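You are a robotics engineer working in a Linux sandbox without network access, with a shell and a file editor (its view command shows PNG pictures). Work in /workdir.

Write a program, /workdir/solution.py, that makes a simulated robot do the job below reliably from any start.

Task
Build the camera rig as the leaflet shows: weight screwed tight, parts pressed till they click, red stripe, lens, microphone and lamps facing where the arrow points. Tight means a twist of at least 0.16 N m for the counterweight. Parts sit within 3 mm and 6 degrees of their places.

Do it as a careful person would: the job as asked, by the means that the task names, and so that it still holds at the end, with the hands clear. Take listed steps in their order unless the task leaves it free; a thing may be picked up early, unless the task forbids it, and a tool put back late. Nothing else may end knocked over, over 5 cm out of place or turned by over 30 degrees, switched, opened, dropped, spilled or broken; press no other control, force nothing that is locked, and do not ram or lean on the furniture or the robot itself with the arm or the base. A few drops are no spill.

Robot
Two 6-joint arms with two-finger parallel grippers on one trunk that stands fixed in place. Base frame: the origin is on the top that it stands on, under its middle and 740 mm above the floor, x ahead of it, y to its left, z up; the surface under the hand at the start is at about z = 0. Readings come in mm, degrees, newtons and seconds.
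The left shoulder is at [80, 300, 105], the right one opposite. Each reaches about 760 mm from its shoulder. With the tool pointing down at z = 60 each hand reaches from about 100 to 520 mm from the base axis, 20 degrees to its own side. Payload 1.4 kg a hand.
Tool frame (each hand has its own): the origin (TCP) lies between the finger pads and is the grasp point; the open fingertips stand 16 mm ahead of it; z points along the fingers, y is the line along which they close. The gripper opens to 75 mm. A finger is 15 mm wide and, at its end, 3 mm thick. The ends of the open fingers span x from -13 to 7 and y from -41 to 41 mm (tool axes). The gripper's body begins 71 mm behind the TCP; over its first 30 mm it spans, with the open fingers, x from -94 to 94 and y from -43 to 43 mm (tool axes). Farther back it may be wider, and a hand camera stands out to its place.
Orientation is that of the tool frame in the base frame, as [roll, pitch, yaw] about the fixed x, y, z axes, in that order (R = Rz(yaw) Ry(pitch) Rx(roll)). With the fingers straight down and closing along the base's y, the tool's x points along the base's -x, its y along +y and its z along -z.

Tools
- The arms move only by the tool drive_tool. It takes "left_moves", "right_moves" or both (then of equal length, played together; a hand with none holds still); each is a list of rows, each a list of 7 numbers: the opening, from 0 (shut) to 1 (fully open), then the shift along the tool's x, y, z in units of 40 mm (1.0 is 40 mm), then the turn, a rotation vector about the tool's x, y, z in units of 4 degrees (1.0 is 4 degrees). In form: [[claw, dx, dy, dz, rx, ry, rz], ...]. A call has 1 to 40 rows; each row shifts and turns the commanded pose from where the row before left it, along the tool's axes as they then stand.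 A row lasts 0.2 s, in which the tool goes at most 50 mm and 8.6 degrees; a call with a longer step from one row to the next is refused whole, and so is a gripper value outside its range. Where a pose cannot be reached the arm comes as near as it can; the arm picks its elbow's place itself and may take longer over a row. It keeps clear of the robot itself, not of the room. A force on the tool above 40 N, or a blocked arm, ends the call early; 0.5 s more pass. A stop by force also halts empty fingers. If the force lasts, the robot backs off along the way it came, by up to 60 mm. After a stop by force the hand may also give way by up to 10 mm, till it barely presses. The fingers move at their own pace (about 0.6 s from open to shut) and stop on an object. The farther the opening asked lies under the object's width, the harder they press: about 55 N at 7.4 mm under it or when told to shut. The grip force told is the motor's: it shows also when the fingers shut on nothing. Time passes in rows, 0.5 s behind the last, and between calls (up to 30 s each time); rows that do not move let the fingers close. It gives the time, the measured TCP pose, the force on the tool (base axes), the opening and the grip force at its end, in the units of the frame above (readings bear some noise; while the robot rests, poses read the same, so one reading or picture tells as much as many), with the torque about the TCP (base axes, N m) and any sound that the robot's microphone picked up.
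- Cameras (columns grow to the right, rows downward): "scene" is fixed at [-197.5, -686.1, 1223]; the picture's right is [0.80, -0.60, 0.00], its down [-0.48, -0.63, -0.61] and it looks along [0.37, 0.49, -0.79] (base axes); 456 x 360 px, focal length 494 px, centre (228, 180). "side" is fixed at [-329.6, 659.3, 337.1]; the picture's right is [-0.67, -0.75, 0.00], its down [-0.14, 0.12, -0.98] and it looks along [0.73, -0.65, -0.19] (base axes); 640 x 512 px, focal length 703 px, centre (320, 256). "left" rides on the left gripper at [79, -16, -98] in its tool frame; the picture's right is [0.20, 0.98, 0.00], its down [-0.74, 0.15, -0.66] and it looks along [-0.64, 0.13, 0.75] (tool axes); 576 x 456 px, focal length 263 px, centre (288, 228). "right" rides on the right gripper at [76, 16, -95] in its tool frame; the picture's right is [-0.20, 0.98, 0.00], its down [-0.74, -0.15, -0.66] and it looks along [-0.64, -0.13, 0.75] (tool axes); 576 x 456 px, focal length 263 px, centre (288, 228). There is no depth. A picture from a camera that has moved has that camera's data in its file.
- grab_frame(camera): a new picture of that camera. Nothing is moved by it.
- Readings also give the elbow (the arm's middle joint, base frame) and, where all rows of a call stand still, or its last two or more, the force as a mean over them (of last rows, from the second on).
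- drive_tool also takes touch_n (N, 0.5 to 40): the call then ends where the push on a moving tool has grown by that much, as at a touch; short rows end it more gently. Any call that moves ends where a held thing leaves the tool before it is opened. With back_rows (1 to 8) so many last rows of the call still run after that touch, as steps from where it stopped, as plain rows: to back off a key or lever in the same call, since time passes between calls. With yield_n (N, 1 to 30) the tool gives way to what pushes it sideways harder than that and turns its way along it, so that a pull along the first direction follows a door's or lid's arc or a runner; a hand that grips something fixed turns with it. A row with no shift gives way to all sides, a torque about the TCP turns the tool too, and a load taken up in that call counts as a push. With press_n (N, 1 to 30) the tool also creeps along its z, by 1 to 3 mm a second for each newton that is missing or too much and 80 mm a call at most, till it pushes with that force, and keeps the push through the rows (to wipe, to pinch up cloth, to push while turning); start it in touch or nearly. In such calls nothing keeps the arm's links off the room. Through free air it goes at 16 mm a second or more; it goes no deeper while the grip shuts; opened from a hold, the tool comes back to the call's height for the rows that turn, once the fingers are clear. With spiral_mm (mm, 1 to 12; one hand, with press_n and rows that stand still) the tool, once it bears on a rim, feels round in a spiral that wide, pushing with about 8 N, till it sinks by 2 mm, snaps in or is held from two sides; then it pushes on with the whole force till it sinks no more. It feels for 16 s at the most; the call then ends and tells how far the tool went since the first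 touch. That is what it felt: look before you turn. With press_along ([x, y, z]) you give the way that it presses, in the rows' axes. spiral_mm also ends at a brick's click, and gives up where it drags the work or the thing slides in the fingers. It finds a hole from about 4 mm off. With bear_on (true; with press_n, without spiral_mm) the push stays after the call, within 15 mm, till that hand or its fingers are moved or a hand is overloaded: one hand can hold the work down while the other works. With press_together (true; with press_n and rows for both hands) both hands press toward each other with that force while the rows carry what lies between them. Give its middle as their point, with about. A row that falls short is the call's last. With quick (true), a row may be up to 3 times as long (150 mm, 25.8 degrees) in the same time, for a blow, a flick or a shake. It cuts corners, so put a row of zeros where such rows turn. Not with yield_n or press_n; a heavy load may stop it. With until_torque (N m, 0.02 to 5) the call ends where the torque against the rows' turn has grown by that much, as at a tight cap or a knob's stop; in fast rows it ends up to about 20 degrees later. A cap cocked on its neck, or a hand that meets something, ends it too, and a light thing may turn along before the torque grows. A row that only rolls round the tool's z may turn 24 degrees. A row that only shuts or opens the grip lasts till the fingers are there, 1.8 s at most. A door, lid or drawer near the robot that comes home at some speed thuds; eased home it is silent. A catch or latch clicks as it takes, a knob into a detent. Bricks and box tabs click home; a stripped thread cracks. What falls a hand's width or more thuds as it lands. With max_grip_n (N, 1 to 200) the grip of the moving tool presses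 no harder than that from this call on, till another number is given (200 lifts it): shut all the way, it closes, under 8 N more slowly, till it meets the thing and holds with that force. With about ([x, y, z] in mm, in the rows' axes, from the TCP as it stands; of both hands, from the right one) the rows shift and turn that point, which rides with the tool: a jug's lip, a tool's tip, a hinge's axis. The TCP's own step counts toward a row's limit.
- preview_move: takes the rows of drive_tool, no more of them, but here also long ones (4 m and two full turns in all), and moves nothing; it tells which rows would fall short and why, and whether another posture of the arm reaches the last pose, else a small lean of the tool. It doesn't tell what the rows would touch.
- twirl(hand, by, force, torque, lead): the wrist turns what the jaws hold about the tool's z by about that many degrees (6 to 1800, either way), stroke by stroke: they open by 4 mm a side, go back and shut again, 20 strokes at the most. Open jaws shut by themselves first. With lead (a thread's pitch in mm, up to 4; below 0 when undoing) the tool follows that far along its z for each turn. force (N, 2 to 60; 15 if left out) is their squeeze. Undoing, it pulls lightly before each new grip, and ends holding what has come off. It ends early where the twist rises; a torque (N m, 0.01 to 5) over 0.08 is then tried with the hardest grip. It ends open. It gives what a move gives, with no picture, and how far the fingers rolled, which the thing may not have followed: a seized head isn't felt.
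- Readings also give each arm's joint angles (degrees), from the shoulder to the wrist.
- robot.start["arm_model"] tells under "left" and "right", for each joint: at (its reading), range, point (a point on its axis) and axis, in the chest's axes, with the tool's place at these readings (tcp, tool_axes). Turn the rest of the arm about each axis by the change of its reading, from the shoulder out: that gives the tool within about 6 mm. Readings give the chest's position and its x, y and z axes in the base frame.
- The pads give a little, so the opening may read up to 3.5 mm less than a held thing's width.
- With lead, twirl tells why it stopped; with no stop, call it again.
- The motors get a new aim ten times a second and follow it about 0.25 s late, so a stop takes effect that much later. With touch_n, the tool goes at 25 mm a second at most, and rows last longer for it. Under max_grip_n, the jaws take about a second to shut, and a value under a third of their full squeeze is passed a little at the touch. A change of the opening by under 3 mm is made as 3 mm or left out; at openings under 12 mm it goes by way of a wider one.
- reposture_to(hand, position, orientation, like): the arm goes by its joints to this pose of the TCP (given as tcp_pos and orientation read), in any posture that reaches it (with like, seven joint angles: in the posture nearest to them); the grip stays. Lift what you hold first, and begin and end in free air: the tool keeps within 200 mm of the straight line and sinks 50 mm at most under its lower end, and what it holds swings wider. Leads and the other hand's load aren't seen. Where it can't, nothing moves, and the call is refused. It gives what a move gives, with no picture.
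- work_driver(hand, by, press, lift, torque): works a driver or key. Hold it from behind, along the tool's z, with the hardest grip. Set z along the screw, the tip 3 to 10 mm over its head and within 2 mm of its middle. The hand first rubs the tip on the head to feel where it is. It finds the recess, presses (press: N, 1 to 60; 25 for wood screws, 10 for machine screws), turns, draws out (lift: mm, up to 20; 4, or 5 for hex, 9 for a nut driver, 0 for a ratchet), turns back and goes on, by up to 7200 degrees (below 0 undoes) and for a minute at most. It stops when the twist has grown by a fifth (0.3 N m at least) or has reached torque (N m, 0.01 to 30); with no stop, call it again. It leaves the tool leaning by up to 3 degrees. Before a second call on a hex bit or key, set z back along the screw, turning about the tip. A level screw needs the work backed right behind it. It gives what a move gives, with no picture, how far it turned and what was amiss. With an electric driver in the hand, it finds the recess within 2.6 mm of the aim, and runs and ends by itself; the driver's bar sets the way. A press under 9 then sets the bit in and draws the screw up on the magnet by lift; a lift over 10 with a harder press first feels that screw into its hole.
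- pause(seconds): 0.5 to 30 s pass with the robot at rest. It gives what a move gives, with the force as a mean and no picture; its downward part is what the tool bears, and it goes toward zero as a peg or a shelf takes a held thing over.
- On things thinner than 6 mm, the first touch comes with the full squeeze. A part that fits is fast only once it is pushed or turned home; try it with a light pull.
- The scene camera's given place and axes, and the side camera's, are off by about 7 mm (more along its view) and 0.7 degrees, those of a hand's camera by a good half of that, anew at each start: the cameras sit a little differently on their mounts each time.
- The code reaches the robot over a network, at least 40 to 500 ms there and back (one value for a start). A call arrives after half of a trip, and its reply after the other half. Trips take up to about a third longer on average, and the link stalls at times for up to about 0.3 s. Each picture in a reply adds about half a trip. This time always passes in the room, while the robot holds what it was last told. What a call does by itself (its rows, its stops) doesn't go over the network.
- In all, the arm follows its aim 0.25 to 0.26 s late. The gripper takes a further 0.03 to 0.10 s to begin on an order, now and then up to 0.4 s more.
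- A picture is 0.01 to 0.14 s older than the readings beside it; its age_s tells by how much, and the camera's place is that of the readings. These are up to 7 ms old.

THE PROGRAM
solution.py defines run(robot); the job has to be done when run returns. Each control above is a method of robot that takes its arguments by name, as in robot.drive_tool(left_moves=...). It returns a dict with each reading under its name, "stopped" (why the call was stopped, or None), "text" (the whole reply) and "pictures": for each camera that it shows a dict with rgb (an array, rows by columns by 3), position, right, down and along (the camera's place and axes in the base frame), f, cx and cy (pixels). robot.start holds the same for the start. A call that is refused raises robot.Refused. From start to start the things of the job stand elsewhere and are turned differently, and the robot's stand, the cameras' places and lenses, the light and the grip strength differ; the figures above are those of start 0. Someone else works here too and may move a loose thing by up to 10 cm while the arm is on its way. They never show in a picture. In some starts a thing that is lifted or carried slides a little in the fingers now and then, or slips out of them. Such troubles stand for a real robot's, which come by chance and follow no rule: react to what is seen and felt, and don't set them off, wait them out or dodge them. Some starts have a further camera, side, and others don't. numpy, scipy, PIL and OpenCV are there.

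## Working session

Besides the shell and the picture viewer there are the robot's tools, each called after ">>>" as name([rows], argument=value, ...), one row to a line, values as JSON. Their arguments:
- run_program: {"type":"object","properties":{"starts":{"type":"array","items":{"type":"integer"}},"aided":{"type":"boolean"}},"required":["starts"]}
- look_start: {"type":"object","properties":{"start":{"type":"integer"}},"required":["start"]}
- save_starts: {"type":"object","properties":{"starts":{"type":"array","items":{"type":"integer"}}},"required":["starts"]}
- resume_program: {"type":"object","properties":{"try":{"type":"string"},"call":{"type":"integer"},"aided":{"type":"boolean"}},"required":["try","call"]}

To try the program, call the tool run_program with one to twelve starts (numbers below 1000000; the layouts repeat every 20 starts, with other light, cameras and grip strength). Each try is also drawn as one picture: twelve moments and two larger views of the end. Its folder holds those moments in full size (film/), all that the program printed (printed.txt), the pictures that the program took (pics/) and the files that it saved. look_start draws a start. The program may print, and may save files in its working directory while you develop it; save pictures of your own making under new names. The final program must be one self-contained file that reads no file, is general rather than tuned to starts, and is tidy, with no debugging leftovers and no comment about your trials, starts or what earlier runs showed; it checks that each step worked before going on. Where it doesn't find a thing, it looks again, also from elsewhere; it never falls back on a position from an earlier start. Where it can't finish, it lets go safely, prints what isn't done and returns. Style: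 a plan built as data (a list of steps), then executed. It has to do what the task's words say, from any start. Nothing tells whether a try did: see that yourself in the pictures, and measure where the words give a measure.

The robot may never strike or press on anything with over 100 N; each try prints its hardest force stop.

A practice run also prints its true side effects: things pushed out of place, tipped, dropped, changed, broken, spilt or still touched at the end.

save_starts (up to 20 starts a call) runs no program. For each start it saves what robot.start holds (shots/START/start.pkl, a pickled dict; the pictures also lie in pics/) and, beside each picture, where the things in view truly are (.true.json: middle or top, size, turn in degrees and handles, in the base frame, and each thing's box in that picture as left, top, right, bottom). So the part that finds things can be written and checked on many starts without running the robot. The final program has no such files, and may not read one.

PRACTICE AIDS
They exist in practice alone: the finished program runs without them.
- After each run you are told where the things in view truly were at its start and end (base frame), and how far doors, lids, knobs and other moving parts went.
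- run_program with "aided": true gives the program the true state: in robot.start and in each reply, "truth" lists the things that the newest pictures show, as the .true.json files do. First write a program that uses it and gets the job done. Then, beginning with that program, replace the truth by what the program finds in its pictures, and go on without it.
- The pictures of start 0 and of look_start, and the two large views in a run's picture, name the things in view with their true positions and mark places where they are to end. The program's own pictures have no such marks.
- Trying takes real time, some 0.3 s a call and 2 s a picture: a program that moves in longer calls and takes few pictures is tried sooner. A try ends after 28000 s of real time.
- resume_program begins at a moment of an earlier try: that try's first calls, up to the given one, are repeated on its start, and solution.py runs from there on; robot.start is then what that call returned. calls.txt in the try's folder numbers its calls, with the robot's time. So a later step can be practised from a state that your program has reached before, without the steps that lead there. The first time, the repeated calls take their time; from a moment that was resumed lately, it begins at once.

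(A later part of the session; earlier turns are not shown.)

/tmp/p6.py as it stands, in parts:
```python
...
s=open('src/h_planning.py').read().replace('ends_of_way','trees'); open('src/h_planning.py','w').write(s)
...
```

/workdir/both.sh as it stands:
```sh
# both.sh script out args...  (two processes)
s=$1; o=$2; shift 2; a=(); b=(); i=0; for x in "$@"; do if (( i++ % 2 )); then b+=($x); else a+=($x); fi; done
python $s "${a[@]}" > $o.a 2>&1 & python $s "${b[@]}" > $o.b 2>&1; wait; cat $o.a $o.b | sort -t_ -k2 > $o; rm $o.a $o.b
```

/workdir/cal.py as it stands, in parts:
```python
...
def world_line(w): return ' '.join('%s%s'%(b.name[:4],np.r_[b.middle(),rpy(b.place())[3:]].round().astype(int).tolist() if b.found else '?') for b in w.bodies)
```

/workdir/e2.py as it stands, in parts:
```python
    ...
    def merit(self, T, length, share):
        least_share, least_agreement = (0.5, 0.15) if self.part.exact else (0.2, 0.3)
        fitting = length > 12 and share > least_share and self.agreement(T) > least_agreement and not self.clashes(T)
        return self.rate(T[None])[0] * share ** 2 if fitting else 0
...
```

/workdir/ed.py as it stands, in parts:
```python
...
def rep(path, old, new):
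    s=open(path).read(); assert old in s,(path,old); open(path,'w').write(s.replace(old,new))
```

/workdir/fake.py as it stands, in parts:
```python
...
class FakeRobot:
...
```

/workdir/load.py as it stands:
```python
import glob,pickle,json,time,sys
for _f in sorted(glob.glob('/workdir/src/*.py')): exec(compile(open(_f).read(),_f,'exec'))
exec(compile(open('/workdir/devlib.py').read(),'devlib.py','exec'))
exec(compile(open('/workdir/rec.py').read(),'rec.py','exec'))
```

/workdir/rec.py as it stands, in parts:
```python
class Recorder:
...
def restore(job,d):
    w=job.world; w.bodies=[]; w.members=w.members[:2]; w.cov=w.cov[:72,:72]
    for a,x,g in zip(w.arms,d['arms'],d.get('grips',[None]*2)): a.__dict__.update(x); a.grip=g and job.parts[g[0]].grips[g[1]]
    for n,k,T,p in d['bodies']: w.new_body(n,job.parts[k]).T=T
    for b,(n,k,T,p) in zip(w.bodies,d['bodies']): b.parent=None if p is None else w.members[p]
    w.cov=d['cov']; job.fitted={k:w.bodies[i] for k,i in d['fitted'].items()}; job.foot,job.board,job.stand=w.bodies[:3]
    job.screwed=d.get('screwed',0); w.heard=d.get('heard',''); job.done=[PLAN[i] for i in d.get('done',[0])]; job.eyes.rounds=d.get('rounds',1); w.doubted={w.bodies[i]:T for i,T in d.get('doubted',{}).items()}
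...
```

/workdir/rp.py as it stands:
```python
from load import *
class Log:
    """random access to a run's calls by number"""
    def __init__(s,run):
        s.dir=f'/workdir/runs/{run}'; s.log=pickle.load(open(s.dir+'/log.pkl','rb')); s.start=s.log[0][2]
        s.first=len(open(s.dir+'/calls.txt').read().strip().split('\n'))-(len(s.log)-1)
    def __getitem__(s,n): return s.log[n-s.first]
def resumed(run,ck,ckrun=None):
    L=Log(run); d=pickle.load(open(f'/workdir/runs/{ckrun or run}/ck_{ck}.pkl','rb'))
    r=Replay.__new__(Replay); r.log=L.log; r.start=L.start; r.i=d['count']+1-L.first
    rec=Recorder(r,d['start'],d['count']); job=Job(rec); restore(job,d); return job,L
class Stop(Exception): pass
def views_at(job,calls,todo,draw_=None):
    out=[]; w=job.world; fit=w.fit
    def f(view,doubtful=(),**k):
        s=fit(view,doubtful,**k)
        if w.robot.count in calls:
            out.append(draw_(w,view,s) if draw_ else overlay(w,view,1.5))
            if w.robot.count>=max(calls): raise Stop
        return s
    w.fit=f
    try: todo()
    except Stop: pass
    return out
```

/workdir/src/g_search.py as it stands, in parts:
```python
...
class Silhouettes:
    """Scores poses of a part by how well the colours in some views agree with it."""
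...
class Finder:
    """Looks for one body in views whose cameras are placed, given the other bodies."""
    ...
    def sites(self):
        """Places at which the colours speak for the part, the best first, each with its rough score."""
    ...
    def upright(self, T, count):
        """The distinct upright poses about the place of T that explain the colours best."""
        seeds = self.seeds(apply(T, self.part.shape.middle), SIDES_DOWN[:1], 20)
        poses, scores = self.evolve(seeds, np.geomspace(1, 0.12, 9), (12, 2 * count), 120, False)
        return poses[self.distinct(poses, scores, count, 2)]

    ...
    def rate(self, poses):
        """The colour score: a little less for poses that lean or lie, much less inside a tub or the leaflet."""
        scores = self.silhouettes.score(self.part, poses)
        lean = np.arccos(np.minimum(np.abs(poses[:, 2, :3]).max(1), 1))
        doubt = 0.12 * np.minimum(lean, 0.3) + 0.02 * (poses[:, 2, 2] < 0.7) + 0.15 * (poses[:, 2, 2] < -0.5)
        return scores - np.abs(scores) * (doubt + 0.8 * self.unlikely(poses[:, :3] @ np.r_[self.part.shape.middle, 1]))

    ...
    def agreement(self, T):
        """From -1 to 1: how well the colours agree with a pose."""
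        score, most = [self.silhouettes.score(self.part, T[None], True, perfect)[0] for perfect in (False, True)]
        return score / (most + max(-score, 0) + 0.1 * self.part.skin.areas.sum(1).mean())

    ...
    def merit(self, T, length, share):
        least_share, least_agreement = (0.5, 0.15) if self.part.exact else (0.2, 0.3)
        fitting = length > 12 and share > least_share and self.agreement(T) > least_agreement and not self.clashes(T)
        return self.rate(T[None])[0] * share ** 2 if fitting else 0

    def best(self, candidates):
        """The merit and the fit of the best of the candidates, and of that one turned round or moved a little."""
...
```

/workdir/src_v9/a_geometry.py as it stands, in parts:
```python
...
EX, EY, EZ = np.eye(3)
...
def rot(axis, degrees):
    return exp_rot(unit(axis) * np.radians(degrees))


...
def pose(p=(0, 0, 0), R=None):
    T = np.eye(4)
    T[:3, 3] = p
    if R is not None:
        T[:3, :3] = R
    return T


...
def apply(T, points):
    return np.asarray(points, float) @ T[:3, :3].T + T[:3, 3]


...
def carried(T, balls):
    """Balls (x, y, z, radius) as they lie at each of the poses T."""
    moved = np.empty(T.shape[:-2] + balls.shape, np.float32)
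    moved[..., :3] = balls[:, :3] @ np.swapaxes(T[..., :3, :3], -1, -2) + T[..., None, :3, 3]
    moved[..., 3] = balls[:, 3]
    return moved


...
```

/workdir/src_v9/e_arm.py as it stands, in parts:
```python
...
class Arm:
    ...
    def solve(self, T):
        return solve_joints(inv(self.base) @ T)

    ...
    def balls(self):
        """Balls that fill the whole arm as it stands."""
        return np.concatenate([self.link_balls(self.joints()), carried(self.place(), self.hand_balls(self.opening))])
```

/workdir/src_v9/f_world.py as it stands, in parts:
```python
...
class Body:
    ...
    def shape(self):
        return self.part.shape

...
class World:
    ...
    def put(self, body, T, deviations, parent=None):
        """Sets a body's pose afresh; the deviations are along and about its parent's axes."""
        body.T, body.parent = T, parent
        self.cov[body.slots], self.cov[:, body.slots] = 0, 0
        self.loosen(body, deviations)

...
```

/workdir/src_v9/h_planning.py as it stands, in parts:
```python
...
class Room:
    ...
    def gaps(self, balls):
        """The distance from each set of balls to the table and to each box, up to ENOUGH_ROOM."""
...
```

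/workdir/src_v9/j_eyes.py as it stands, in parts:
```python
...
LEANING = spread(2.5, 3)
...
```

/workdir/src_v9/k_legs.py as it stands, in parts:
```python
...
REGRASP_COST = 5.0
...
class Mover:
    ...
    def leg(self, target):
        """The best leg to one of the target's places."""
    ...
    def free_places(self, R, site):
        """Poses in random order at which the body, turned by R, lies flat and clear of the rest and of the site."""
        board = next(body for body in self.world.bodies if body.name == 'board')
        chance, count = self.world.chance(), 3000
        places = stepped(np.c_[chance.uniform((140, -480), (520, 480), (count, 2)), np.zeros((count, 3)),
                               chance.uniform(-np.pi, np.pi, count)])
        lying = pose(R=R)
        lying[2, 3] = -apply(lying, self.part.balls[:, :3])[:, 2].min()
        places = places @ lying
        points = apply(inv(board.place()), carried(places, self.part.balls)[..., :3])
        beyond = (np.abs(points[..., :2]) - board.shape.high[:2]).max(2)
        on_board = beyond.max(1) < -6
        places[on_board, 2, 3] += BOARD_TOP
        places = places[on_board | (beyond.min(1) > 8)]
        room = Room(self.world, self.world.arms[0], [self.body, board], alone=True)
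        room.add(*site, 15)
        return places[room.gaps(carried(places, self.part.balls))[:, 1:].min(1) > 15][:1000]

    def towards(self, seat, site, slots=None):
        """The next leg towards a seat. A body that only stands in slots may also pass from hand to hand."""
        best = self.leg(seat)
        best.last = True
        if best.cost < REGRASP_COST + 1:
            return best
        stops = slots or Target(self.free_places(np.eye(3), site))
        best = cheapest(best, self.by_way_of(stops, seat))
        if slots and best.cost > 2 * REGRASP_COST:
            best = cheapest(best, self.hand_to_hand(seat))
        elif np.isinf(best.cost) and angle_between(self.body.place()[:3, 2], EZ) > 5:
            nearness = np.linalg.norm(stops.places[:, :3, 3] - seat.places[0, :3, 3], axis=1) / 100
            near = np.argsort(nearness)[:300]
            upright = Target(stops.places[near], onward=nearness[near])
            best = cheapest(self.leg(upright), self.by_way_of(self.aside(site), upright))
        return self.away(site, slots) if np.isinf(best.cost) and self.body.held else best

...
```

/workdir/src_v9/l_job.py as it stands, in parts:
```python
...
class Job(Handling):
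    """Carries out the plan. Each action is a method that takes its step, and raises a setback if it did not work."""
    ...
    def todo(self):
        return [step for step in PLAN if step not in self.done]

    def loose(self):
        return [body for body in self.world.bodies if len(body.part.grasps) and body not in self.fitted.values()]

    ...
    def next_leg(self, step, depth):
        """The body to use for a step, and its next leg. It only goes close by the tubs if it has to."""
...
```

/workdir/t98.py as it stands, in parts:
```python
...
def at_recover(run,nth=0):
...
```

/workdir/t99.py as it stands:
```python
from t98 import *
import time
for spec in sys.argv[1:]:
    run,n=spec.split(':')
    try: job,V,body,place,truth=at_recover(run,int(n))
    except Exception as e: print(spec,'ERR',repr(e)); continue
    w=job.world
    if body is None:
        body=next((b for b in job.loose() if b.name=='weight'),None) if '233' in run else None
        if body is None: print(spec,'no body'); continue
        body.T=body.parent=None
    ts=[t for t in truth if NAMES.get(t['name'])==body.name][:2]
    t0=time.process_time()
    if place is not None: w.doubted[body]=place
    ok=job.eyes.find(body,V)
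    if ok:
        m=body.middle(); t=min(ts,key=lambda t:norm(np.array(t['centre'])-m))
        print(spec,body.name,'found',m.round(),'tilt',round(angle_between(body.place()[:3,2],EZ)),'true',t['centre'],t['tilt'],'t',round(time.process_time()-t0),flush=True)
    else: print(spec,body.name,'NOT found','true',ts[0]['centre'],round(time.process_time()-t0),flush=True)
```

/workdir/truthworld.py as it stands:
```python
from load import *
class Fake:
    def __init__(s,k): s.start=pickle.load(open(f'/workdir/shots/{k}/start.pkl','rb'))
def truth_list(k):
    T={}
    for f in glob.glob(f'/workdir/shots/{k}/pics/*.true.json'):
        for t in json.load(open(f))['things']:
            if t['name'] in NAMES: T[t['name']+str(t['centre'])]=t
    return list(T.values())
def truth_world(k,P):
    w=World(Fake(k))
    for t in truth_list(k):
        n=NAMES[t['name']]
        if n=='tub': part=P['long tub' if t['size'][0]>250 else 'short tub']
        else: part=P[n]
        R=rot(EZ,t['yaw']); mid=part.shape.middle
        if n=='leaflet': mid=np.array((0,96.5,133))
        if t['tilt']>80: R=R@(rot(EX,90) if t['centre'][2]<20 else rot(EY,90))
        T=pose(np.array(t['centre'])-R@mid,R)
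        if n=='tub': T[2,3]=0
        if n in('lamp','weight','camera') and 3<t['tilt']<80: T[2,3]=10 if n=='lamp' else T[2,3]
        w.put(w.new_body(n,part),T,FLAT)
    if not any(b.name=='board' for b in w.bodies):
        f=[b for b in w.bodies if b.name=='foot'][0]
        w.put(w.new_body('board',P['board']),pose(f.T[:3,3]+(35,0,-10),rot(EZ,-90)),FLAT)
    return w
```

```bash
cd /workdir && cat > t100.py <<'EOF'
from t98 import *
for spec in sys.argv[1:]:
    run,n=spec.split(':')
    job,V,body,place,truth=at_recover(run,int(n)); w=job.world
    body=next(b for b in job.loose() if b.name=='weight'); body.T=body.parent=None
    F=Finder(w,V,body); T=pose(np.array([342.5,13.7,43])-body.shape.middle)
    def line(tag,f): print(spec,tag,apply(f[0],body.shape.middle).round(),'len %.0f share %.2f agree %.2f rate %.0f merit %.0f'%(f[1],f[2],F.agreement(f[0]),F.rate(f[0][None])[0],F.merit(*f)),flush=True)
    for k in (0,1):
        line('true',F.best([T])[1])
        for rough,S in itertools.islice(F.sites(),8):
            m,f=F.best([*F.upright(S,2)]); line('  site %s rough %.0f'%(apply(S,body.shape.middle).round(),rough),f)
        F.perch,F.silhouettes=25,Silhouettes(V,F.silhouettes.cameras,F.known,job.foot.part)
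EOF
bash both.sh t100.py v/o100.txt 026_start233:3 026_start233:6;  sort -s -k1,1 v/o100.txt | head -0; python t100.py 026_start233:5; cat v/o100.txt
```

```text
026_start233:5 true [341.  14.  45.] len 350 share 0.75 agree -0.53 rate -908 merit 0
026_start233:5   site [378. 460.  27.] rough 3218 [439. 451.  22.] len 238 share 0.29 agree 0.07 rate 1332 merit 0
026_start233:5   site [429. 459.  21.] rough 2638 [405. 451.  18.] len 248 share 0.24 agree 0.03 rate 669 merit 0
026_start233:5   site [458. 458.  22.] rough 2152 [447. 451.  19.] len 240 share 0.26 agree 0.05 rate 913 merit 0
026_start233:5   site [290. 277.  35.] rough 2113 [275. 316.  28.] len 77 share 0.44 agree -0.24 rate -575 merit 0
026_start233:5   site [ 359. -741.   28.] rough 1886 [ 347. -741.   16.] len 175 share 0.12 agree 0.16 rate 994 merit 0
026_start233:5   site [280. 316.  27.] rough 957 [277. 313.  27.] len 63 share 0.39 agree 0.05 rate 103 merit 0
026_start233:5   site [ 407. -398.   25.] rough 915 [ 416. -391.   24.] len 202 share 0.24 agree 0.01 rate 100 merit 0
026_start233:5   site [ 374. -429.   16.] rough 644 [ 374. -429.   17.] len 169 share 0.49 agree 0.35 rate 596 merit 0
026_start233:5 true [341.  14.  45.] len 350 share 0.75 agree 0.06 rate 1201 merit 0
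026_start233:5   site [423. 459.  27.] rough 3342 [444. 456.  19.] len 231 share 0.31 agree 0.10 rate 1787 merit 0
026_start233:5   site [380. 459.  26.] rough 3001 [372. 462.  29.] len 257 share 0.37 agree 0.12 rate 495 merit 0
026_start233:5   site [ 412. -395.   41.] rough 2945 [ 417. -392.   28.] len 198 share 0.21 agree 0.07 rate 920 merit 0
026_start233:5   site [342.  11.  43.] rough 2246 [341.  14.  46.] len 351 share 0.75 agree 0.06 rate 1178 merit 0
026_start233:5   site [288. 267.  37.] rough 2205 [251. 312.  26.] len 37 share 0.40 agree -0.21 rate -257 merit 0
026_start233:5   site [294. 303.  35.] rough 906 [277. 313.  27.] len 64 share 0.34 agree -0.01 rate -15 merit 0
026_start233:5   site [563.  28.  40.] rough 702 [566.  35.  38.] len 124 share 0.33 agree -0.00 rate -15 merit 0
026_start233:5   site [255. 319.  32.] rough 388 [252. 314.  30.] len 37 share 0.45 agree -0.25 rate -330 merit 0
026_start233:3   site [ 250. -717.   28.] rough 1225 [ 281. -741.   16.] len 74 share 0.16 agree 0.27 rate 624 merit 0
026_start233:3   site [ 343. -555.   34.] rough 705 [ 363. -512.   30.] len 145 share 0.18 agree 0.18 rate 265 merit 0
026_start233:3   site [ 344. -452.   28.] rough 926 [ 373. -430.   17.] len 170 share 0.50 agree 0.37 rate 584 merit 0
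026_start233:3   site [ 344. -466.   28.] rough 809 [ 373. -430.   17.] len 170 share 0.50 agree 0.40 rate 630 merit 160
026_start233:3   site [ 344. -475.   30.] rough 838 [ 362. -455.   28.] len 156 share 0.21 agree 0.20 rate 317 merit 0
026_start233:3   site [ 344. -503.   28.] rough 1125 [ 358. -456.   34.] len 163 share 0.20 agree 0.21 rate 366 merit 0
026_start233:3   site [ 345. -439.   28.] rough 1081 [ 374. -430.   17.] len 171 share 0.50 agree 0.39 rate 634 merit 0
026_start233:3   site [ 345. -496.   28.] rough 675 [ 372. -447.   17.] len 111 share 0.31 agree 0.28 rate 307 merit 0
026_start233:3   site [ 359. -726.   53.] rough 1407 [ 360. -734.   40.] len 115 share 0.07 agree 0.39 rate 1497 merit 0
026_start233:3   site [ 375. -748.   25.] rough 1342 [ 410. -795.   16.] len 92 share 0.01 agree 0.44 rate 1236 merit 0
026_start233:3   site [ 397. -739.   28.] rough 992 [ 401. -783.   15.] len 91 share 0.02 agree 0.42 rate 1093 merit 0
026_start233:3   site [ 412. -398.   26.] rough 705 [ 374. -430.   17.] len 171 share 0.50 agree 0.37 rate 604 merit 151
026_start233:3   site [ 556. -212.   25.] rough 1122 [ 575. -168.   19.] len 114 share 0.58 agree 0.06 rate 102 merit 0
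026_start233:3   site [264. 320.  32.] rough 672 [249. 312.  27.] len 38 share 0.43 agree -0.18 rate -225 merit 0
026_start233:3   site [305.  -6.  51.] rough 527 [343.  13.  42.] len 312 share 0.74 agree 0.10 rate 1659 merit 0
026_start233:3   site [343.  15.  44.] rough 1496 [343.  14.  42.] len 311 share 0.75 agree 0.10 rate 1675 merit 0
026_start233:3 true [343.  14.  42.] len 311 share 0.75 agree -0.67 rate -960 merit 0
026_start233:3 true [343.  14.  42.] len 311 share 0.75 agree 0.07 rate 1080 merit 0
026_start233:6   site [ 344. -561.   28.] rough 473 [ 373. -507.   16.] len 72 share 0.41 agree 0.20 rate 148 merit 0
026_start233:6   site [ 345. -447.   28.] rough 1190 [ 373. -430.   17.] len 181 share 0.44 agree 0.35 rate 662 merit 0
026_start233:6   site [ 345. -450.   28.] rough 807 [ 373. -430.   18.] len 178 share 0.44 agree 0.34 rate 607 merit 0
026_start233:6   site [ 346. -745.   25.] rough 1728 [ 385. -740.   35.] len 147 share 0.08 agree 0.40 rate 1761 merit 0
026_start233:6   site [ 366. -744.   26.] rough 1869 [ 409. -781.   18.] len 137 share 0.01 agree 0.41 rate 1493 merit 0
026_start233:6   site [ 419. -398.   24.] rough 234 [ 397. -394.   35.] len 199 share 0.26 agree 0.04 rate 580 merit 0
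026_start233:6   site [ 475. -338.   35.] rough 266 [ 454. -409.   32.] len 79 share 0.15 agree 0.09 rate 82 merit 0
026_start233:6   site [261. 210.  36.] rough 1826 [270. 207.  31.] len 384 share 0.13 agree 0.05 rate 1111 merit 0
026_start233:6   site [278.  78.  43.] rough 495 [248. 140.  42.] len 351 share 0.12 agree 0.01 rate 126 merit 0
026_start233:6   site [342.  16.  43.] rough 1330 [341.  14.  45.] len 317 share 0.79 agree 0.01 rate 227 merit 0
026_start233:6   site [374. 458.  25.] rough 2745 [369. 486.  18.] len 216 share 0.52 agree 0.21 rate 592 merit 160
026_start233:6   site [385. 479.  16.] rough 747 [369. 486.  18.] len 214 share 0.51 agree 0.19 rate 537 merit 138
026_start233:6   site [387. 459.  35.] rough 3184 [370. 464.  30.] len 232 share 0.49 agree 0.08 rate 277 merit 0
026_start233:6   site [432. 458.  25.] rough 1658 [373. 482.  20.] len 209 share 0.39 agree 0.10 rate 271 merit 0
026_start233:6   site [530. 155.  24.] rough 361 [557. 173.  22.] len 138 share 0.62 agree -0.02 rate -14 merit 0
026_start233:6   site [533. 152.  31.] rough 351 [542. 155.  30.] len 237 share 0.61 agree 0.15 rate 216 merit 81
026_start233:6 true [341.  14.  45.] len 317 share 0.79 agree -0.01 rate -108 merit 0
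026_start233:6 true [341.  14.  45.] len 317 share 0.79 agree -0.59 rate -1120 merit 0
```

```bash
cd /workdir && python t98.py 026_start233 0; grep -n "weight" src/c_parts.py; grep -n "likeness\|PALETTE\|FAMILY" src/*.py | head -30
```

```text
weight [378.  22.  75.] [342.0, 14.0, 43.0] 0 21
13
113:        'weight': Part([lathe([(0, 23), (1, 24), (8.2, 24)], 'chrome'), lathe([(8.2, 24.1), (24, 24.1)], 'black'),
src/b_shapes.py:13:PALETTE = np.array(list(COLOURS.values()), np.float32)
src/b_shapes.py:15:FAMILY = np.array([{'orange': 1, 'brown': 1, 'blue': 2}.get(name, 0) for name in STUFF])
src/d_vision.py:11:def likeness(image):
src/d_vision.py:47:        self.likeness = likeness(self.image)
src/d_vision.py:137:        self.contrast = PALETTE[self.outer] - PALETTE[self.inner]
src/g_search.py:31:            masks = np.zeros((FAMILY.max() + 1, h, w), np.uint8)
src/g_search.py:38:                    cv2.fillConvexPoly(masks[FAMILY[shape.stuff[k]]], hull, 1)
src/g_search.py:40:                        masks[FAMILY[shape.stuff[k]], blemishes(view, shape.solids[k], T)] = 0
src/g_search.py:45:        """The likeness of points, given in the frame of view k's camera, to their stuff."""
src/g_search.py:52:        value = np.int8(25) if perfect else view.likeness.take(stuff * h * w + pixel)
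src/g_search.py:53:        telling = (value < 0) | self.unexplained[k].take(FAMILY[stuff] * h * w + pixel)
```

View /workdir/v/a.png

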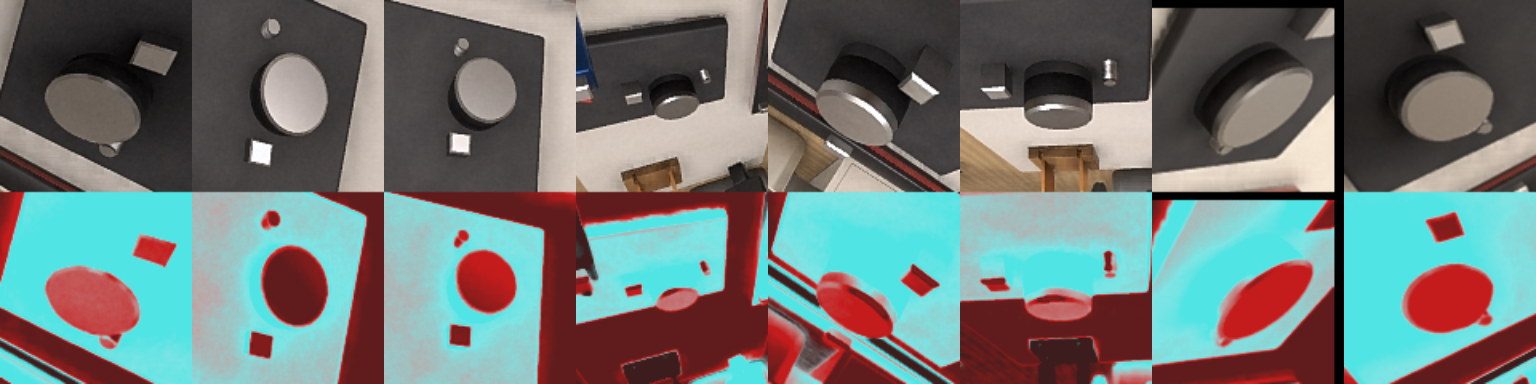

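```bash
cd /workdir && cat > e3.py <<'EOF'
from ed import *
p='src/g_search.py'
rep(p,'''        least_share, least_agreement = (0.5, 0.15) if self.part.exact else (0.2, 0.3)
''','''        least_share, least_agreement = (0.5, 0.15 if share < 0.7 else 0) if self.part.exact else (0.2, 0.3)
''')
p='src/k_legs.py'
rep(p,'''        best = self.leg(seat)
        best.last = True
        if best.cost < REGRASP_COST + 1:
''','''        best = self.leg(seat)
        best.last = True
        if best.cost < REGRASP_COST + 1 or np.isinf(self.takes).all():
''')
EOF
python e3.py; cat t96.py; cat src/h_planning.py
```

```text
import cal, os, warnings; warnings.simplefilter("ignore")
from fake import *
d=pickle.load(open('runs/024_start208/ck_591.pkl','rb')); f=FakeRobot(d['start']); job=Job(Recorder(f)); f.job=job; restore(job,d); w=job.world
step=job.todo()[0]
for k in range(6):
    t=time.time()
    try: body,leg=job.next_leg(step,step.depth+2)
    except Setback as e: print(e); break
    T=body.place()@leg.like@leg.take; q=leg.arm.solve(T)
    print(leg.arm.name,list(dict.fromkeys(body.part.grips)).index(leg.grip),'cost %.1f'%leg.cost,q.round(),T[:3,3].round(),'->',leg.place[:3,3].round(),leg.place[:3,2].round(1),leg.arm.solve(leg.place@leg.hold).round(),'%.0f s'%(time.time()-t))
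    w.mishaps+=[(leg.arm,(T,np.inf))]; w.setbacks.append(step)


# ---------------------------------------------------------------- planning moves

HOME = np.array([0, -15, 81, 84, 0, 0], float)
PARKED = np.array([50, -15, 81, 84, 0, 0], float)
MIRROR = np.array([-1, 1, 1, 1, -1, -1])
BACK_OFF = 55.0
LIFT = 25.0
ENOUGH_ROOM = 25.0


def mirrored(arm, q):
    """Joint angles written for the left arm, for either arm."""
    return np.array(q, float) * (1 if arm.side > 0 else MIRROR)


def parked(arm):
    return np.abs(arm.joints() - mirrored(arm, PARKED)).max() < 10


class Setback(Exception):
    """Something went otherwise than planned, and the step is to be taken up afresh."""


class Miss(Setback):
    """A setback that has left everything where it is known to be."""


class Room:
    """What one arm has to keep clear of, as rounded boxes, above the table."""

    def __init__(self, world, arm, without=(), alone=False):
        """alone is for plans that are carried out when the other arm is parked."""
        self.world, self.arm, self.boxes = world, arm, []
        for body in world.known():
            if body not in without and body.parent is not arm:
                place = body.place()
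                for T, low, high, rounding in body.part.boxes:
                    self.add(place @ T, low, high, rounding + (0 if body.part.exact else world.caution))
        self.add(pose(), (-15, -15, 0), (15, 15, 85), 40)
        self.add(pose(100 * EZ, rot(EY, -22)), (-5, -5, 0), (5, 5, 700), 25)
        for other in world.arms:
            self.add(other.base, (-20, -25, -100), (30, 25, 0), 40)
            if other is not arm and alone:
                for ball in other.link_balls(mirrored(other, PARKED))[1:5]:
                    self.add(pose(), ball[:3], ball[:3], ball[3] + 35)
            elif other is not arm:
                self.add_arm(other, other.joints())

    def add_arm(self, arm, q):
        self.add(arm.tool_at(q), (-80, -45, -190), (90, 45, 0), 25)
        for ball in arm.link_balls(q):
            self.add(pose(), ball[:3], ball[:3], ball[3] + 10)

    def add(self, T, low, high, rounding):
        middle, half = apply(T, np.add(low, high) / 2), np.subtract(high, low) / 2
        reach = np.abs(T[:3, :3]) @ half + rounding + ENOUGH_ROOM
        self.boxes.append([np.float32(v) for v in (middle, T[:3, :3], half, rounding, reach)])

    def gaps(self, balls):
        """The distance from each set of balls to the table and to each box, up to ENOUGH_ROOM."""
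        low, high = (balls[..., :3] - balls[..., 3:]).min(1), (balls[..., :3] + balls[..., 3:]).max(1)
        gaps = np.full((1 + len(self.boxes), len(balls)), ENOUGH_ROOM, np.float32)
        gaps[0] = low[:, 2]
        for row, (middle, R, half, rounding, reach) in zip(gaps[1:], self.boxes):
            near = np.flatnonzero(((low < middle + reach) & (high > middle - reach)).all(1))
            if len(near):
                out = np.abs((balls[near, :, :3] - middle).reshape(-1, 3) @ R) - half
                deepest = np.minimum(np.maximum(np.maximum(out[:, 0], out[:, 1]), out[:, 2]), 0)
                np.maximum(out, 0, out=out)
                distance = (np.sqrt(np.einsum('ij,ij->i', out, out)) + deepest).reshape(len(near), -1)
                row[near] = (distance - balls[near, :, 3]).min(1) - rounding
        return np.minimum(gaps.T, ENOUGH_ROOM)

    def arm_gaps(self, q, balls):
        """The same for the links and these balls on the tool, at each of the joint angles q."""
        return np.minimum(self.gaps(self.arm.link_balls(q)), self.gaps(carried(self.arm.tool_at(q), balls)))

    def arm_clearance(self, q, balls):
        return self.arm_gaps(q, balls).min(1)

    def route(self, goal, balls, searches=((300, 0), (500, 7))):
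        """Joint angles to go through, so that the arm and the balls on its tool stay clear.

        If no plain way will do, each of the searches has so many tries and lets the arm come this much closer."""
        arm, start = self.arm, self.arm.joints()
        ends = self.arm_gaps(np.array([start, goal]), balls)
        ends = np.minimum(ends, np.maximum(ends.min(1, keepdims=True), 6))

        def raised(q, share):
            return q + share * (HOME - q) * [0, 1, 1, 1, 1, 0]

        def above(q, height):
            higher = arm.solve(shifted(arm.tool_at(q), height * EZ))
            return higher if arm.margin(higher) > 2 else raised(q, height / 200)

        def exits(q):
            behind = arm.solve(arm.tool_at(q) @ np.array([pose(-mm * EZ) for mm in (30, 60, 100)]))
            return [above(q, 30), above(q, 80), *behind[arm.margin(behind) > 2]]

        def free(a, b, closer=0):
            q = joint_steps(arm, a, b, 14, 5)
            tips = arm.tool_at(np.r_[[start, goal], q])[:, :3, 3]
            away = np.linalg.norm(tips[2:, None] - tips[:2], axis=2, keepdims=True)
            needed = np.minimum((np.minimum(0.8 * ends, ends - 1) + 0.15 * away).min(1), ENOUGH_ROOM - 5)
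            needed -= np.minimum(closer, np.abs(needed) / 2 + 1)
            return outreach(q).min() > 45 and (self.arm_gaps(q, balls) >= needed).all()

        options = [[]] + [[raised((start + goal) / 2, share)] for share in (0.3, 0.6)]
        options += [[above(start, height), above(goal, height)] for height in (50, 100)]
        options += [[raised(start, share), raised(goal, share)] for share in (0.3, 0.6, 1)]
        options += [[above(start, 70), raised(start, share), raised(goal, share), above(goal, 70)]
                    for share in (0.7, 1)]
        for vias in options:
            if all(arm.margin(q) > 0 for q in vias) and all(map(free, [start, *vias], [*vias, goal])):
                return [start, *vias, goal]
        for tries, closer in searches:
            trees = [[[q]] + [[q, out] for out in exits(q) if free(q, out, closer)] for q in (start, goal)]
            corners = explore(trees, lambda a, b: free(a, b, closer), tries, self.world.chance())
            if corners:
                return corners
        raise Miss(f'there is no clear way for the {arm.name} arm')

    def ways_out(self, tools, balls, rises):
        """How an open hand best leaves the tool poses: two poses on its way, and the least room along it.

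        It backs off along its fingers or, where rises allows it, goes straight up."""
        arm, poses, rooms = self.arm, [], []
        for way, allowed in ((-tools[:, :3, 2], True), (np.broadcast_to(EZ, (len(tools), 3)), rises)):
            stages = np.array([tools, tools])
            stages[..., :3, 3] += np.array([20, BACK_OFF])[:, None, None] * way
            stages = arm.eased(stages)
            q = arm.solve(stages)
            lean = np.degrees(np.arccos(np.minimum((stages[0, :, :3, 1] * tools[:, :3, 1]).sum(1), 1)))
            room = np.where((arm.margin(q).min(0) > 0) & (lean < 12) & allowed, ENOUGH_ROOM, -np.inf)
            if rooms:
                room[rooms[0] > 12] = -np.inf
            for stage, allowance in zip(q, (2, 6)):
                live = np.flatnonzero(room > 0)
                room[live] = np.minimum(room[live], self.arm_clearance(stage[live], balls) - allowance - lean[live] / 4)
            poses.append(stages)
            rooms.append(room)
        return np.where((rooms[0] >= rooms[1])[:, None, None], *poses), np.maximum(*rooms)

    def ill_luck(self, tools):
        """A cost for tool poses like those at which this arm has had a setback."""
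        costs = np.zeros(len(tools))
        for T, cost in (mishap for arm, mishap in self.world.mishaps if arm is self.arm):
            alike = (tools[:, :3, :3] * T[:3, :3]).sum((1, 2)) > 1 + 2 * np.cos(np.radians(29))
            costs[alike & (np.linalg.norm(tools[:, :3, 3] - T[:3, 3], axis=1) < 100)] += cost
        return costs

    def grasp_costs(self, part, places, depth, wanted=True, skew=0):
        """For each place of a part and each grasp: the cost of taking it there, and in which of its like poses.

        depth is how far it has to go straight up. skew is a turn of the tool that the part is left to follow."""
        arm = self.arm
        tools = places[:, None, None] @ part.symmetries[:, None] @ (part.grasps @ pose(R=rot(EX, skew)))
        costs = np.full(tools.shape[:3], np.inf)
        possible = np.broadcast_to(wanted, costs.shape) & (tools[..., 2, 2] < 0.3)
        for grip in dict.fromkeys(part.grips):
            index = np.nonzero(possible & [grip is other for other in part.grips])
            q = arm.solve(np.array([tools[index], pose((depth + 1) * EZ) @ tools[index]]))
            margin, balls = arm.margin(q).min(0), arm.hand_balls(grip.opening(0))
            room = np.where(margin > 0, ENOUGH_ROOM, 0)
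            room[room > 1] = self.arm_clearance(q[0, room > 1], balls)
            clear = room > 1
            if clear.any():
                index, margin, q, room = tuple(i[clear] for i in index), margin[clear], q[0, clear], room[clear]
                rises = part.rises[index[2]] & (places[index[0], 2, 2] > 0.97)
                lifted = arm.solve(arm.eased(pose((depth + LIFT) * EZ) @ tools[index]))
                room = np.min([room, self.ways_out(tools[index], balls, rises)[1],
                               np.where(arm.margin(lifted) > 0, self.arm_clearance(lifted, balls) - 2, 0)], 0)
                strain = 6 / (margin + 3) + 6 / (np.abs(room) + 2) + 8 / (q[:, 2] + 1) + abs(skew) / 6
                costs[index] = np.where(room > 1, strain + self.ill_luck(tools[index]), np.inf)
        return costs.min(1), costs.argmin(1)


def explore(trees, free, tries, chance):
    """Grows two trees of ways through joint angles, from a start and a goal. Returns a way between them, or None."""
    ends, beyond = np.array([tree[0][0] for tree in trees]), (25, 0, 0, 0, 20, 30)
    low = np.maximum(np.minimum(ends.min(0) - beyond, (90, -35, 45, 45, 0, 90)), JOINT_RANGES[:, 0] + 4)
    high = np.minimum(np.maximum(ends.max(0) + beyond, (-90, 5, 100, 95, 0, -90)), JOINT_RANGES[:, 1] - 4)

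    def distance(a, b):
        return norm((a - b) * (1, 1, 1, 0.6, 0.5, 0.3))

    for k in range(tries):
        own, other, aim = trees[k % 2], trees[1 - k % 2], chance.uniform(low, high)
        way = min(own, key=lambda way: distance(way[-1], aim))
        q = way[-1] + (aim - way[-1]) * min(1, chance.uniform(5, 45) / distance(way[-1], aim))
        if free(way[-1], q):
            own.append(way + [q])
            back = min(other, key=lambda way: distance(way[-1], q))
            if free(q, back[-1]):
                rest, corners = (own[-1] + back[::-1])[::-1 if k % 2 else 1], []
                while len(rest) > 1:
                    corners.append(rest[0])
                    rest = rest[next((j for j in range(len(rest) - 1, 1, -1) if free(rest[0], rest[j])), 1):]
                return corners + rest
    return None


def joint_steps(arm, start, goal, mm, degrees):
    """Joint angles from start (left out) to goal, in steps of the tool no longer than given."""
    shares = np.linspace(0, 1, 25)
    tools = arm.tool_at(start + shares[:, None] * (goal - start))
    steps = np.array([gap(a, b) for a, b in zip(tools, tools[1:])]) / (mm, degrees)
    effort = np.r_[0, np.cumsum(steps.max(1) + 1e-6)]
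    marks = np.linspace(0, effort[-1], int(np.ceil(effort[-1])) + 1)[1:]
    return start + np.interp(marks, effort, shares)[:, None] * (goal - start)
```

```bash
cd /workdir && bash both.sh t99.py v/o99.txt 026_start233:3 026_start233:5 026_start233:6 026_start233:0; cat v/o99.txt; sed -n 1,140p src/c_parts.py
```

```text
026_start233:0 weight found [343.  14.  43.] tilt 0 true [342.0, 14.0, 43.0] 0 t 47
026_start233:3 weight found [343.  14.  43.] tilt 0 true [342.0, 14.0, 43.0] 0 t 52
026_start233:5 weight found [343.  13.  43.] tilt 0 true [342.0, 14.0, 43.0] 0 t 66
026_start233:6 weight found [342.  14.  43.] tilt 0 true [342.0, 14.0, 43.0] 0 t 68


# ---------------------------------------------------------------- the things on the table

BOARD_TOP = 10.0
SLOTS = ((0, -25, 4), (0, 25, 4))


class Grip:
    """A way to pinch a part: the pads' middle, the axis they close along and the width there.

    shallow lists how far the pads may stay back. step is the angle between the tilts that are tried.
    dip is for a part that lies flat: how far the fingertips go on down, to rest on the table beside it."""

    def __init__(self, point, axis, width, cost=0.0, shallow=(0, 4, 8), step=15, dip=0):
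        self.point, self.axis, self.width = np.array(point, float), axis, width
        self.cost, self.shallow, self.step, self.dip = cost, shallow, step, dip

    def opening(self, room):
        """How far to open the fingers, given the room that the narrowest opening would leave outside them."""
        return min(self.width + np.clip(room + 4, 8, 24), FULL_OPENING)

    def poses(self):
        """Tool poses in the part's frame, all round the closing axis, each with its cost."""
        for tilt, flip, back in itertools.product(np.arange(-180, 180, self.step), (1, -1), self.shallow):
            z, y = rot(self.axis, tilt) @ -EZ, flip * self.axis
            yield (pose(self.point - back * z, np.c_[cross(y, z), y, z]),
                   self.cost + 0.08 * back + 0.5 * (min(abs(tilt), 90) / 60) ** 2)


class Part:
    """A kind of thing, in its own frame: x is its width, -y its front, z = 0 its underside."""

    def __init__(self, solids, grips=(), turns=1, crown=None, guards=None):
        """turns is its symmetry about z, and crown the place on its top where it may be pressed.

        guards stand for a roughly known thing when keeping clear of it."""
        self.shape, self.crown = Shape(solids), crown
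        self.symmetries = np.array([pose(R=rot(EZ, 360 * k / turns)) for k in range(turns)])
        self.exact = guards is None
        self.boxes = guards or [(pose(), s.corners.min(0), s.corners.max(0), s.rounding) for s in solids]
        self.skin = Skin(self.shape)
        points = np.r_[self.skin.points, self.shape.rims[::8], self.shape.corners[::1 + len(self.shape.corners) // 60]]
        self.balls = np.pad(np.maximum(points, (-np.inf, -np.inf, 0)), ((0, 0), (0, 1)))
        grasps = [(grip, T, cost) for grip in grips for T, cost in grip.poses() if self.admits(grip, T, -T[:3, 2])]
        self.rises = np.array([self.admits(grip, T, EZ) for grip, T, _ in grasps])
        self.grips = [grip for grip, _, _ in grasps]
        self.grasps = np.array([T for _, T, _ in grasps])
        self.costs = np.array([cost for _, _, cost in grasps])

    def admits(self, grip, T, way):
        """Whether the hand can come to this grasp from a direction and shut without meeting the part elsewhere."""
        coming = [(grip.opening(room), back) for room in (0, 20) for back in (15, 35)]
        for opening, back in [(grip.width + 5, 0), *coming]:
            balls = carried(shifted(T, back * way), hand_balls(opening))
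            if (self.shape.clearance(balls[:, :3]) - balls[:, 3]).min() < 1.5:
                return False
        return True

    def stray(self, A, B):
        """How far any point of the part lies apart at two poses, leaving its symmetry aside."""
        points = carried(B @ self.symmetries, self.balls)[..., :3]
        return np.linalg.norm(points - apply(A, self.balls[:, :3]), axis=2).max(1).min()

    def settled(self, T):
        """The pose in which the part comes to rest when it is let go at T, a little askew."""
        points, up = apply(T, self.balls[:, :3]), max(np.r_[T[:3, :3].T, -T[:3, :3].T], key=lambda axis: axis[2])
        return turned(T, turn_between(up, EZ), points[points[:, 2].argmin()])

    def with_grasp(self, hold, grip):
        """This part with one more grasp, listed last."""
        part = copy.copy(self)
        part.grips, part.grasps = self.grips + [grip], np.r_[self.grasps, [hold]]
        part.rises, part.costs = np.r_[self.rises, self.admits(grip, hold, EZ)], np.r_[self.costs, 0]
        return part

    def room_beside(self, hold, grip):
        """For each grasp, the gap between that hand and another one that has the part at a pose."""
        other, room = carried(hold, hand_balls(grip.opening(6))), np.full(len(self.grasps), -1.0)
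        for own in dict.fromkeys(self.grips):
            index = np.flatnonzero([own is each for each in self.grips] & (self.grasps[:, :3, 2] @ hold[:3, 2] < 0.3))
            room[index] = apart(carried(self.grasps[index], hand_balls(own.opening(6))), other)
        return np.minimum(room, 15)


def tub(length, height, cloth):
    """A tub with a heap of cloth in it, which has a colour but no edges to go by."""
    bends = [(np.sign(np.cos(t)), np.sign(np.sin(t)), t) for t in np.radians(np.arange(12) * 30 + 15)]
    rings = [[(sx * (length / 2 - 20) + r * np.cos(t), sy * 63 + r * np.sin(t), z) for sx, sy, t in bends]
             for r, z in ((16, 0), (20.7, height))]
    heap = box(120, 100, (height - 2, height + 1), cloth)
    heap.edges = heap.edges[:0]
    guards = [(pose(), (-x, -y, 0), (x, y, z), 4) for x, y, z in
              ((length / 2 - 1, 70, height), (length / 2 - 13, 82, height), (length / 2 - 45, 60, 2 * height - 22))]
    return Part([Solid(rings, 'plastic'), heap], turns=2, guards=guards)


def leaflet():
    face = Solid([[(x, 0, 0), (x, 150, 265), (x, 153, 263), (x, 4, 0)] for x in (-210, 210)], 'print')
    return Part([face], guards=[(pose(R=rot(EX, -29.5)), (-210, 0, 0), (210, 60, 305), 8)])


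def make_parts():
    arrow = [[(0, -76.6, z), (16.3, -55.5, z), (-16.3, -55.5, z)] for z in (16.8, 17.2)]
    channels = [box(sorted((side * x0, side * x1)), (-12.3, y), (40.3, 87.8), 'black')
                for side in (-1, 1) for x0, x1, y in ((31.8, 35, -3.8), (27, 31.8, -9.5))]
    stand = [box(80, 84, (0, 4), 'brown'), box(80, (-42, -27.3), (4, 16), 'brown'),
             box(80, (27.3, 42), (4, 16), 'brown'), box(80, 45.4, (4, 16), 'brown')]
    return {
        'board': Part([box(799, 299, (0, BOARD_TOP), 'white', 2)], turns=2),
        'foot': Part([box(149.6, 179.6, (-1, 17), 'black', 3.6), *peg(0, -15, (17, 35.3), 14, 14),
                      lathe([(17, 4.3), (30, 4.3), (31, 3.3)], 'steel', (0, 62), sides=12), Solid(arrow, 'red')]),
        'weight': Part([lathe([(0, 23), (1, 24), (8.2, 24)], 'chrome'), lathe([(8.2, 24.1), (24, 24.1)], 'black'),
                        lathe([(24, 24), (30, 24), (32, 22)], 'steel')],
                       [Grip((0, 0, 20), EY, 48, shallow=(0, 6))], turns=24),
        'column': Part([box(25.3, 25.3, (0, 99.4), 'blue', 1), *peg(0, 0, (99.4, 109.7), 16, 16)],
                       [Grip((0, 0, 78), EY, 26, shallow=(0, 7))], turns=4, crown=(0, 0, 109.7)),
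        'rail': Part([box(280, 30, (-0.3, 16.1), 'black', 2.4), *peg(0, 0, (16.1, 24.5), 21.5, 15.8),
                      *peg(115, 0, (16.1, 27.8), 12, 12), *peg(-115, 0, (16.1, 27.8), 12, 12),
                      box(278.6, (-15.2, -14.8), (5.8, 10.2), 'red')],
                     [Grip((0, 0, 17), EY, 30, shallow=(1.5, 4, 7))], crown=(0, 0, 24.5)),
        'camera': Part([box(100, (-20.3, 19.5), (0, 65.4), 'black', 4.5), *peg(0, -0.4, (65.4, 73.5), 12, 12),
                        lathe([(65.4, 7.8), (70.2, 7.8)], 'mirror', (35.4, 1.6), sides=16),
                        lathe([(70.2, 7.8), (71.2, 6.8)], 'steel', (35.4, 1.6), sides=16),
                        lathe([(65.4, 3.9), (68.4, 3.9)], 'red', (-36, -4.5), sides=12),
                        lathe([(-20.3, 24.7), (-58, 24.7)], 'black', (8.2, 34.4), 'y'),
                        lathe([(-54, 25), (-51.4, 25)], 'red', (8.2, 34.4), 'y')],
                       [Grip((-33, 0, 50), EY, 40, shallow=(0, 8)), Grip((8.2, -38, 38), EX, 50, 0.5, shallow=(0,))],
                       crown=(0, -0.4, 73.5)),
        'microphone': Part([box(21.4, 29, (0, 19), 'red', 1),
                            lathe([(-44.3, 10.7), (-37.4, 14.8), (-3.3, 14.8)], 'foam', (0, 29.8), 'y', 16),
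                            lathe([(-3.3, 10.4), (31.4, 10.4)], 'black', (0, 29.8), 'y', 16)],
                           [Grip((0, -12, 30), EX, 30, shallow=(0, 6)), Grip((0, 10, 26), EX, 21, shallow=(0, 6))],
                           crown=(0, 6, 40.2)),
        'lamp': Part([box(27.5, 27.5, (0, 40.3), 'black', 1.5), box(69.8, (-3.8, 11.9), (40.3, 96), 'black', 1.8),
                      box(58.6, (-4.2, -3.8), (44.3, 91.8), 'panel'), *channels,
                      box(70, (-12.3, -3.8), (40.3, 43.8), 'black')],
                     [Grip((0, 4, 84), EY, 16, shallow=(0, 6)), Grip((0, 0, 20), EX, 27.5, 0.3, shallow=(0, 6)),
                      Grip((0, 0, 20), EY, 27.5, 0.3, shallow=(0, 6)), Grip((0, 2, 72), EX, 70, 7, shallow=(0, 8))],
                     crown=(0, 4, 96)),
```

```bash
cd /workdir && ls runs/026_start233/ | head -30; cat > t101.py <<'EOF'
import cal, os, warnings; warnings.simplefilter("ignore")
from fake import *
import glob
ck=sorted(glob.glob('runs/026_start233/ck_*.pkl'),key=lambda s:int(s.split('_')[-1][:-4]))[0]
d=pickle.load(open(ck,'rb')); f=FakeRobot(d['start']); job=Job(Recorder(f)); f.job=job; restore(job,d); w=job.world
step=job.todo()[0]; print(ck,step.name,cal.world_line(w))
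body=next(b for b in job.loose() if b.name=='weight')
for tag in sys.argv[1:]:
    R={'side':rot(EX,90),'side2':rot(EZ,70)@rot(EX,90),'down':rot(EX,180),'foot':np.eye(3)}[tag]
    T=pose((342,14,0) if tag=='foot' else (440,90,0),R); T[2,3]=(27 if tag=='foot' else 10)-apply(T,body.part.balls[:,:3])[:,2].min(); w.put(body,T,LEANING)
    for k in range(4):
        t=time.process_time()
        try: body,leg=job.next_leg(step,step.depth+2)
        except Setback as e: print(tag,e,'%.0f s'%(time.process_time()-t),flush=True); break
        T=body.place()@leg.like@leg.take; q=leg.arm.solve(T)
        print(tag,leg.arm.name,'cost %.1f'%leg.cost,q.round(),T[:3,3].round(),'->',leg.place[:3,3].round(),leg.place[:3,2].round(1),leg.last,'%.0f s'%(time.process_time()-t),flush=True)
        if leg.last: break
        w.put(body,leg.place,LEANING)
EOF
timeout 560 bash both.sh t101.py v/o101.txt foot down side side2; cat v/o101.txt*
```

```text
calls.txt
checks.pkl
ck_139.pkl
ck_185.pkl
ck_223.pkl
ck_269.pkl
ck_313.pkl
ck_357.pkl
ck_40.pkl
ck_93.pkl
film
film.png
log.pkl
pics
printed.txt
solution.py
trace.txt
down no way was found to bring the counterweight 1 s
foot left cost 2.1 [-48.  13.  96.  43.  -8. -17.] [339.  16.  52.] -> [381.  29.  33.] [0. 0. 1.] True 1 s
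side left cost 10.8 [-40.  34.  68.  67.  -9.  51.] [438.  70.  40.] -> [416. -99.  34.] [-0.8 -0.6  0. ] False 253 s
side right cost 2.8 [ 26.   3. 119.  15.  -8.  -8.] [ 397. -114.   38.] -> [381.  29.  33.] [0. 0. 1.] True 0 s
side2 no way was found to bring the counterweight 1 s
runs/026_start233/ck_40.pkl counterweight foot[319, 29, 27, 0, 0, -90] boar[353, 29, 5, 0, 0, 90] stan[299, -262, 18, 0, 0, -90] filt[274, -262, 49, 0, 0, -90] filt[324, -262, 49, 0, 0, -90] leaf[606, 261, 132, 0, 0, -90] laun[650, -124, 36, 0, 0, -90] towe[434, 579, 31, 0, 0, 90] napk[438, -549, 31, 0, 0, 89] colu[268, 170, 65, 0, 0, 1] rail[466, 30, 24, 0, 0, -90] came[268, 298, 47, 0, 0, 122] lamp[445, -340, 58, 0, 0, 25] lamp[530, -264, 48, 0, 0, -75] micr[451, 328, 33, 0, 0, 130] weig[299, -91, 26, 0, 0, -101]
runs/026_start233/ck_40.pkl counterweight foot[319, 29, 27, 0, 0, -90] boar[353, 29, 5, 0, 0, 90] stan[299, -262, 18, 0, 0, -90] filt[274, -262, 49, 0, 0, -90] filt[324, -262, 49, 0, 0, -90] leaf[606, 261, 132, 0, 0, -90] laun[650, -124, 36, 0, 0, -90] towe[434, 579, 31, 0, 0, 90] napk[438, -549, 31, 0, 0, 89] colu[268, 170, 65, 0, 0, 1] rail[466, 30, 24, 0, 0, -90] came[268, 298, 47, 0, 0, 122] lamp[445, -340, 58, 0, 0, 25] lamp[530, -264, 48, 0, 0, -75] micr[451, 328, 33, 0, 0, 130] weig[299, -91, 26, 0, 0, -101]
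```

```bash
cd /workdir && cat > e4.py <<'EOF'
from ed import *
p='src/k_legs.py'
rep(p,'''        return places[room.gaps(carried(places, self.part.balls))[:, 1:].min(1) > 15][:1000]
''','''        free = room.gaps(carried(places, self.part.balls))[:, 1:].min(1) > 15
        return places[free][:min(1000, 4000 // len(self.part.symmetries))]
''')
EOF
python e4.py; sed -i 's/(440,90,0)/(365,205,0)/' t101.py; timeout 560 bash both.sh t101.py v/o101.txt side2 down side; grep -v ^runs v/o101.txt*
```

```text
down no way was found to bring the counterweight 266 s
side right cost 3.7 [ 49.  54.  40.  55. -38. -24.] [366. 181.  38.] -> [381.  29.  33.] [0. 0. 1.] True 0 s
side2 left cost 3.3 [ 53.   8. 124.  54.  44. -82.] [319. 390.  38.] -> [381.  29.  33.] [0. 0. 1.] True 0 s
side2 left cost 9.7 [-18.  41.  62.  93.   0.   2.] [384. 198.  34.] -> [336. 373.  34.] [-0.7  0.7  0. ] False 115 s
```

```bash
cd /workdir && cat t23.py | head -30; timeout 500 bash both.sh t23.py v/o23.txt 0 1; tail -5 v/o23.txt; awk 'length>120' src/*.py | wc -l
```

```text
from fake import *
for k in map(int,sys.argv[1:]):
    LINES.clear(); job,f=fake_job(k); t=time.time()
    try: job.work()
    finally: open('v/trace%d.txt'%k,'w').write('\n'.join(LINES))
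    print(k,job.world.robot.count,round(f.clock),round(time.time()-t))
0 363 718 229
1 321 656 234
0
```

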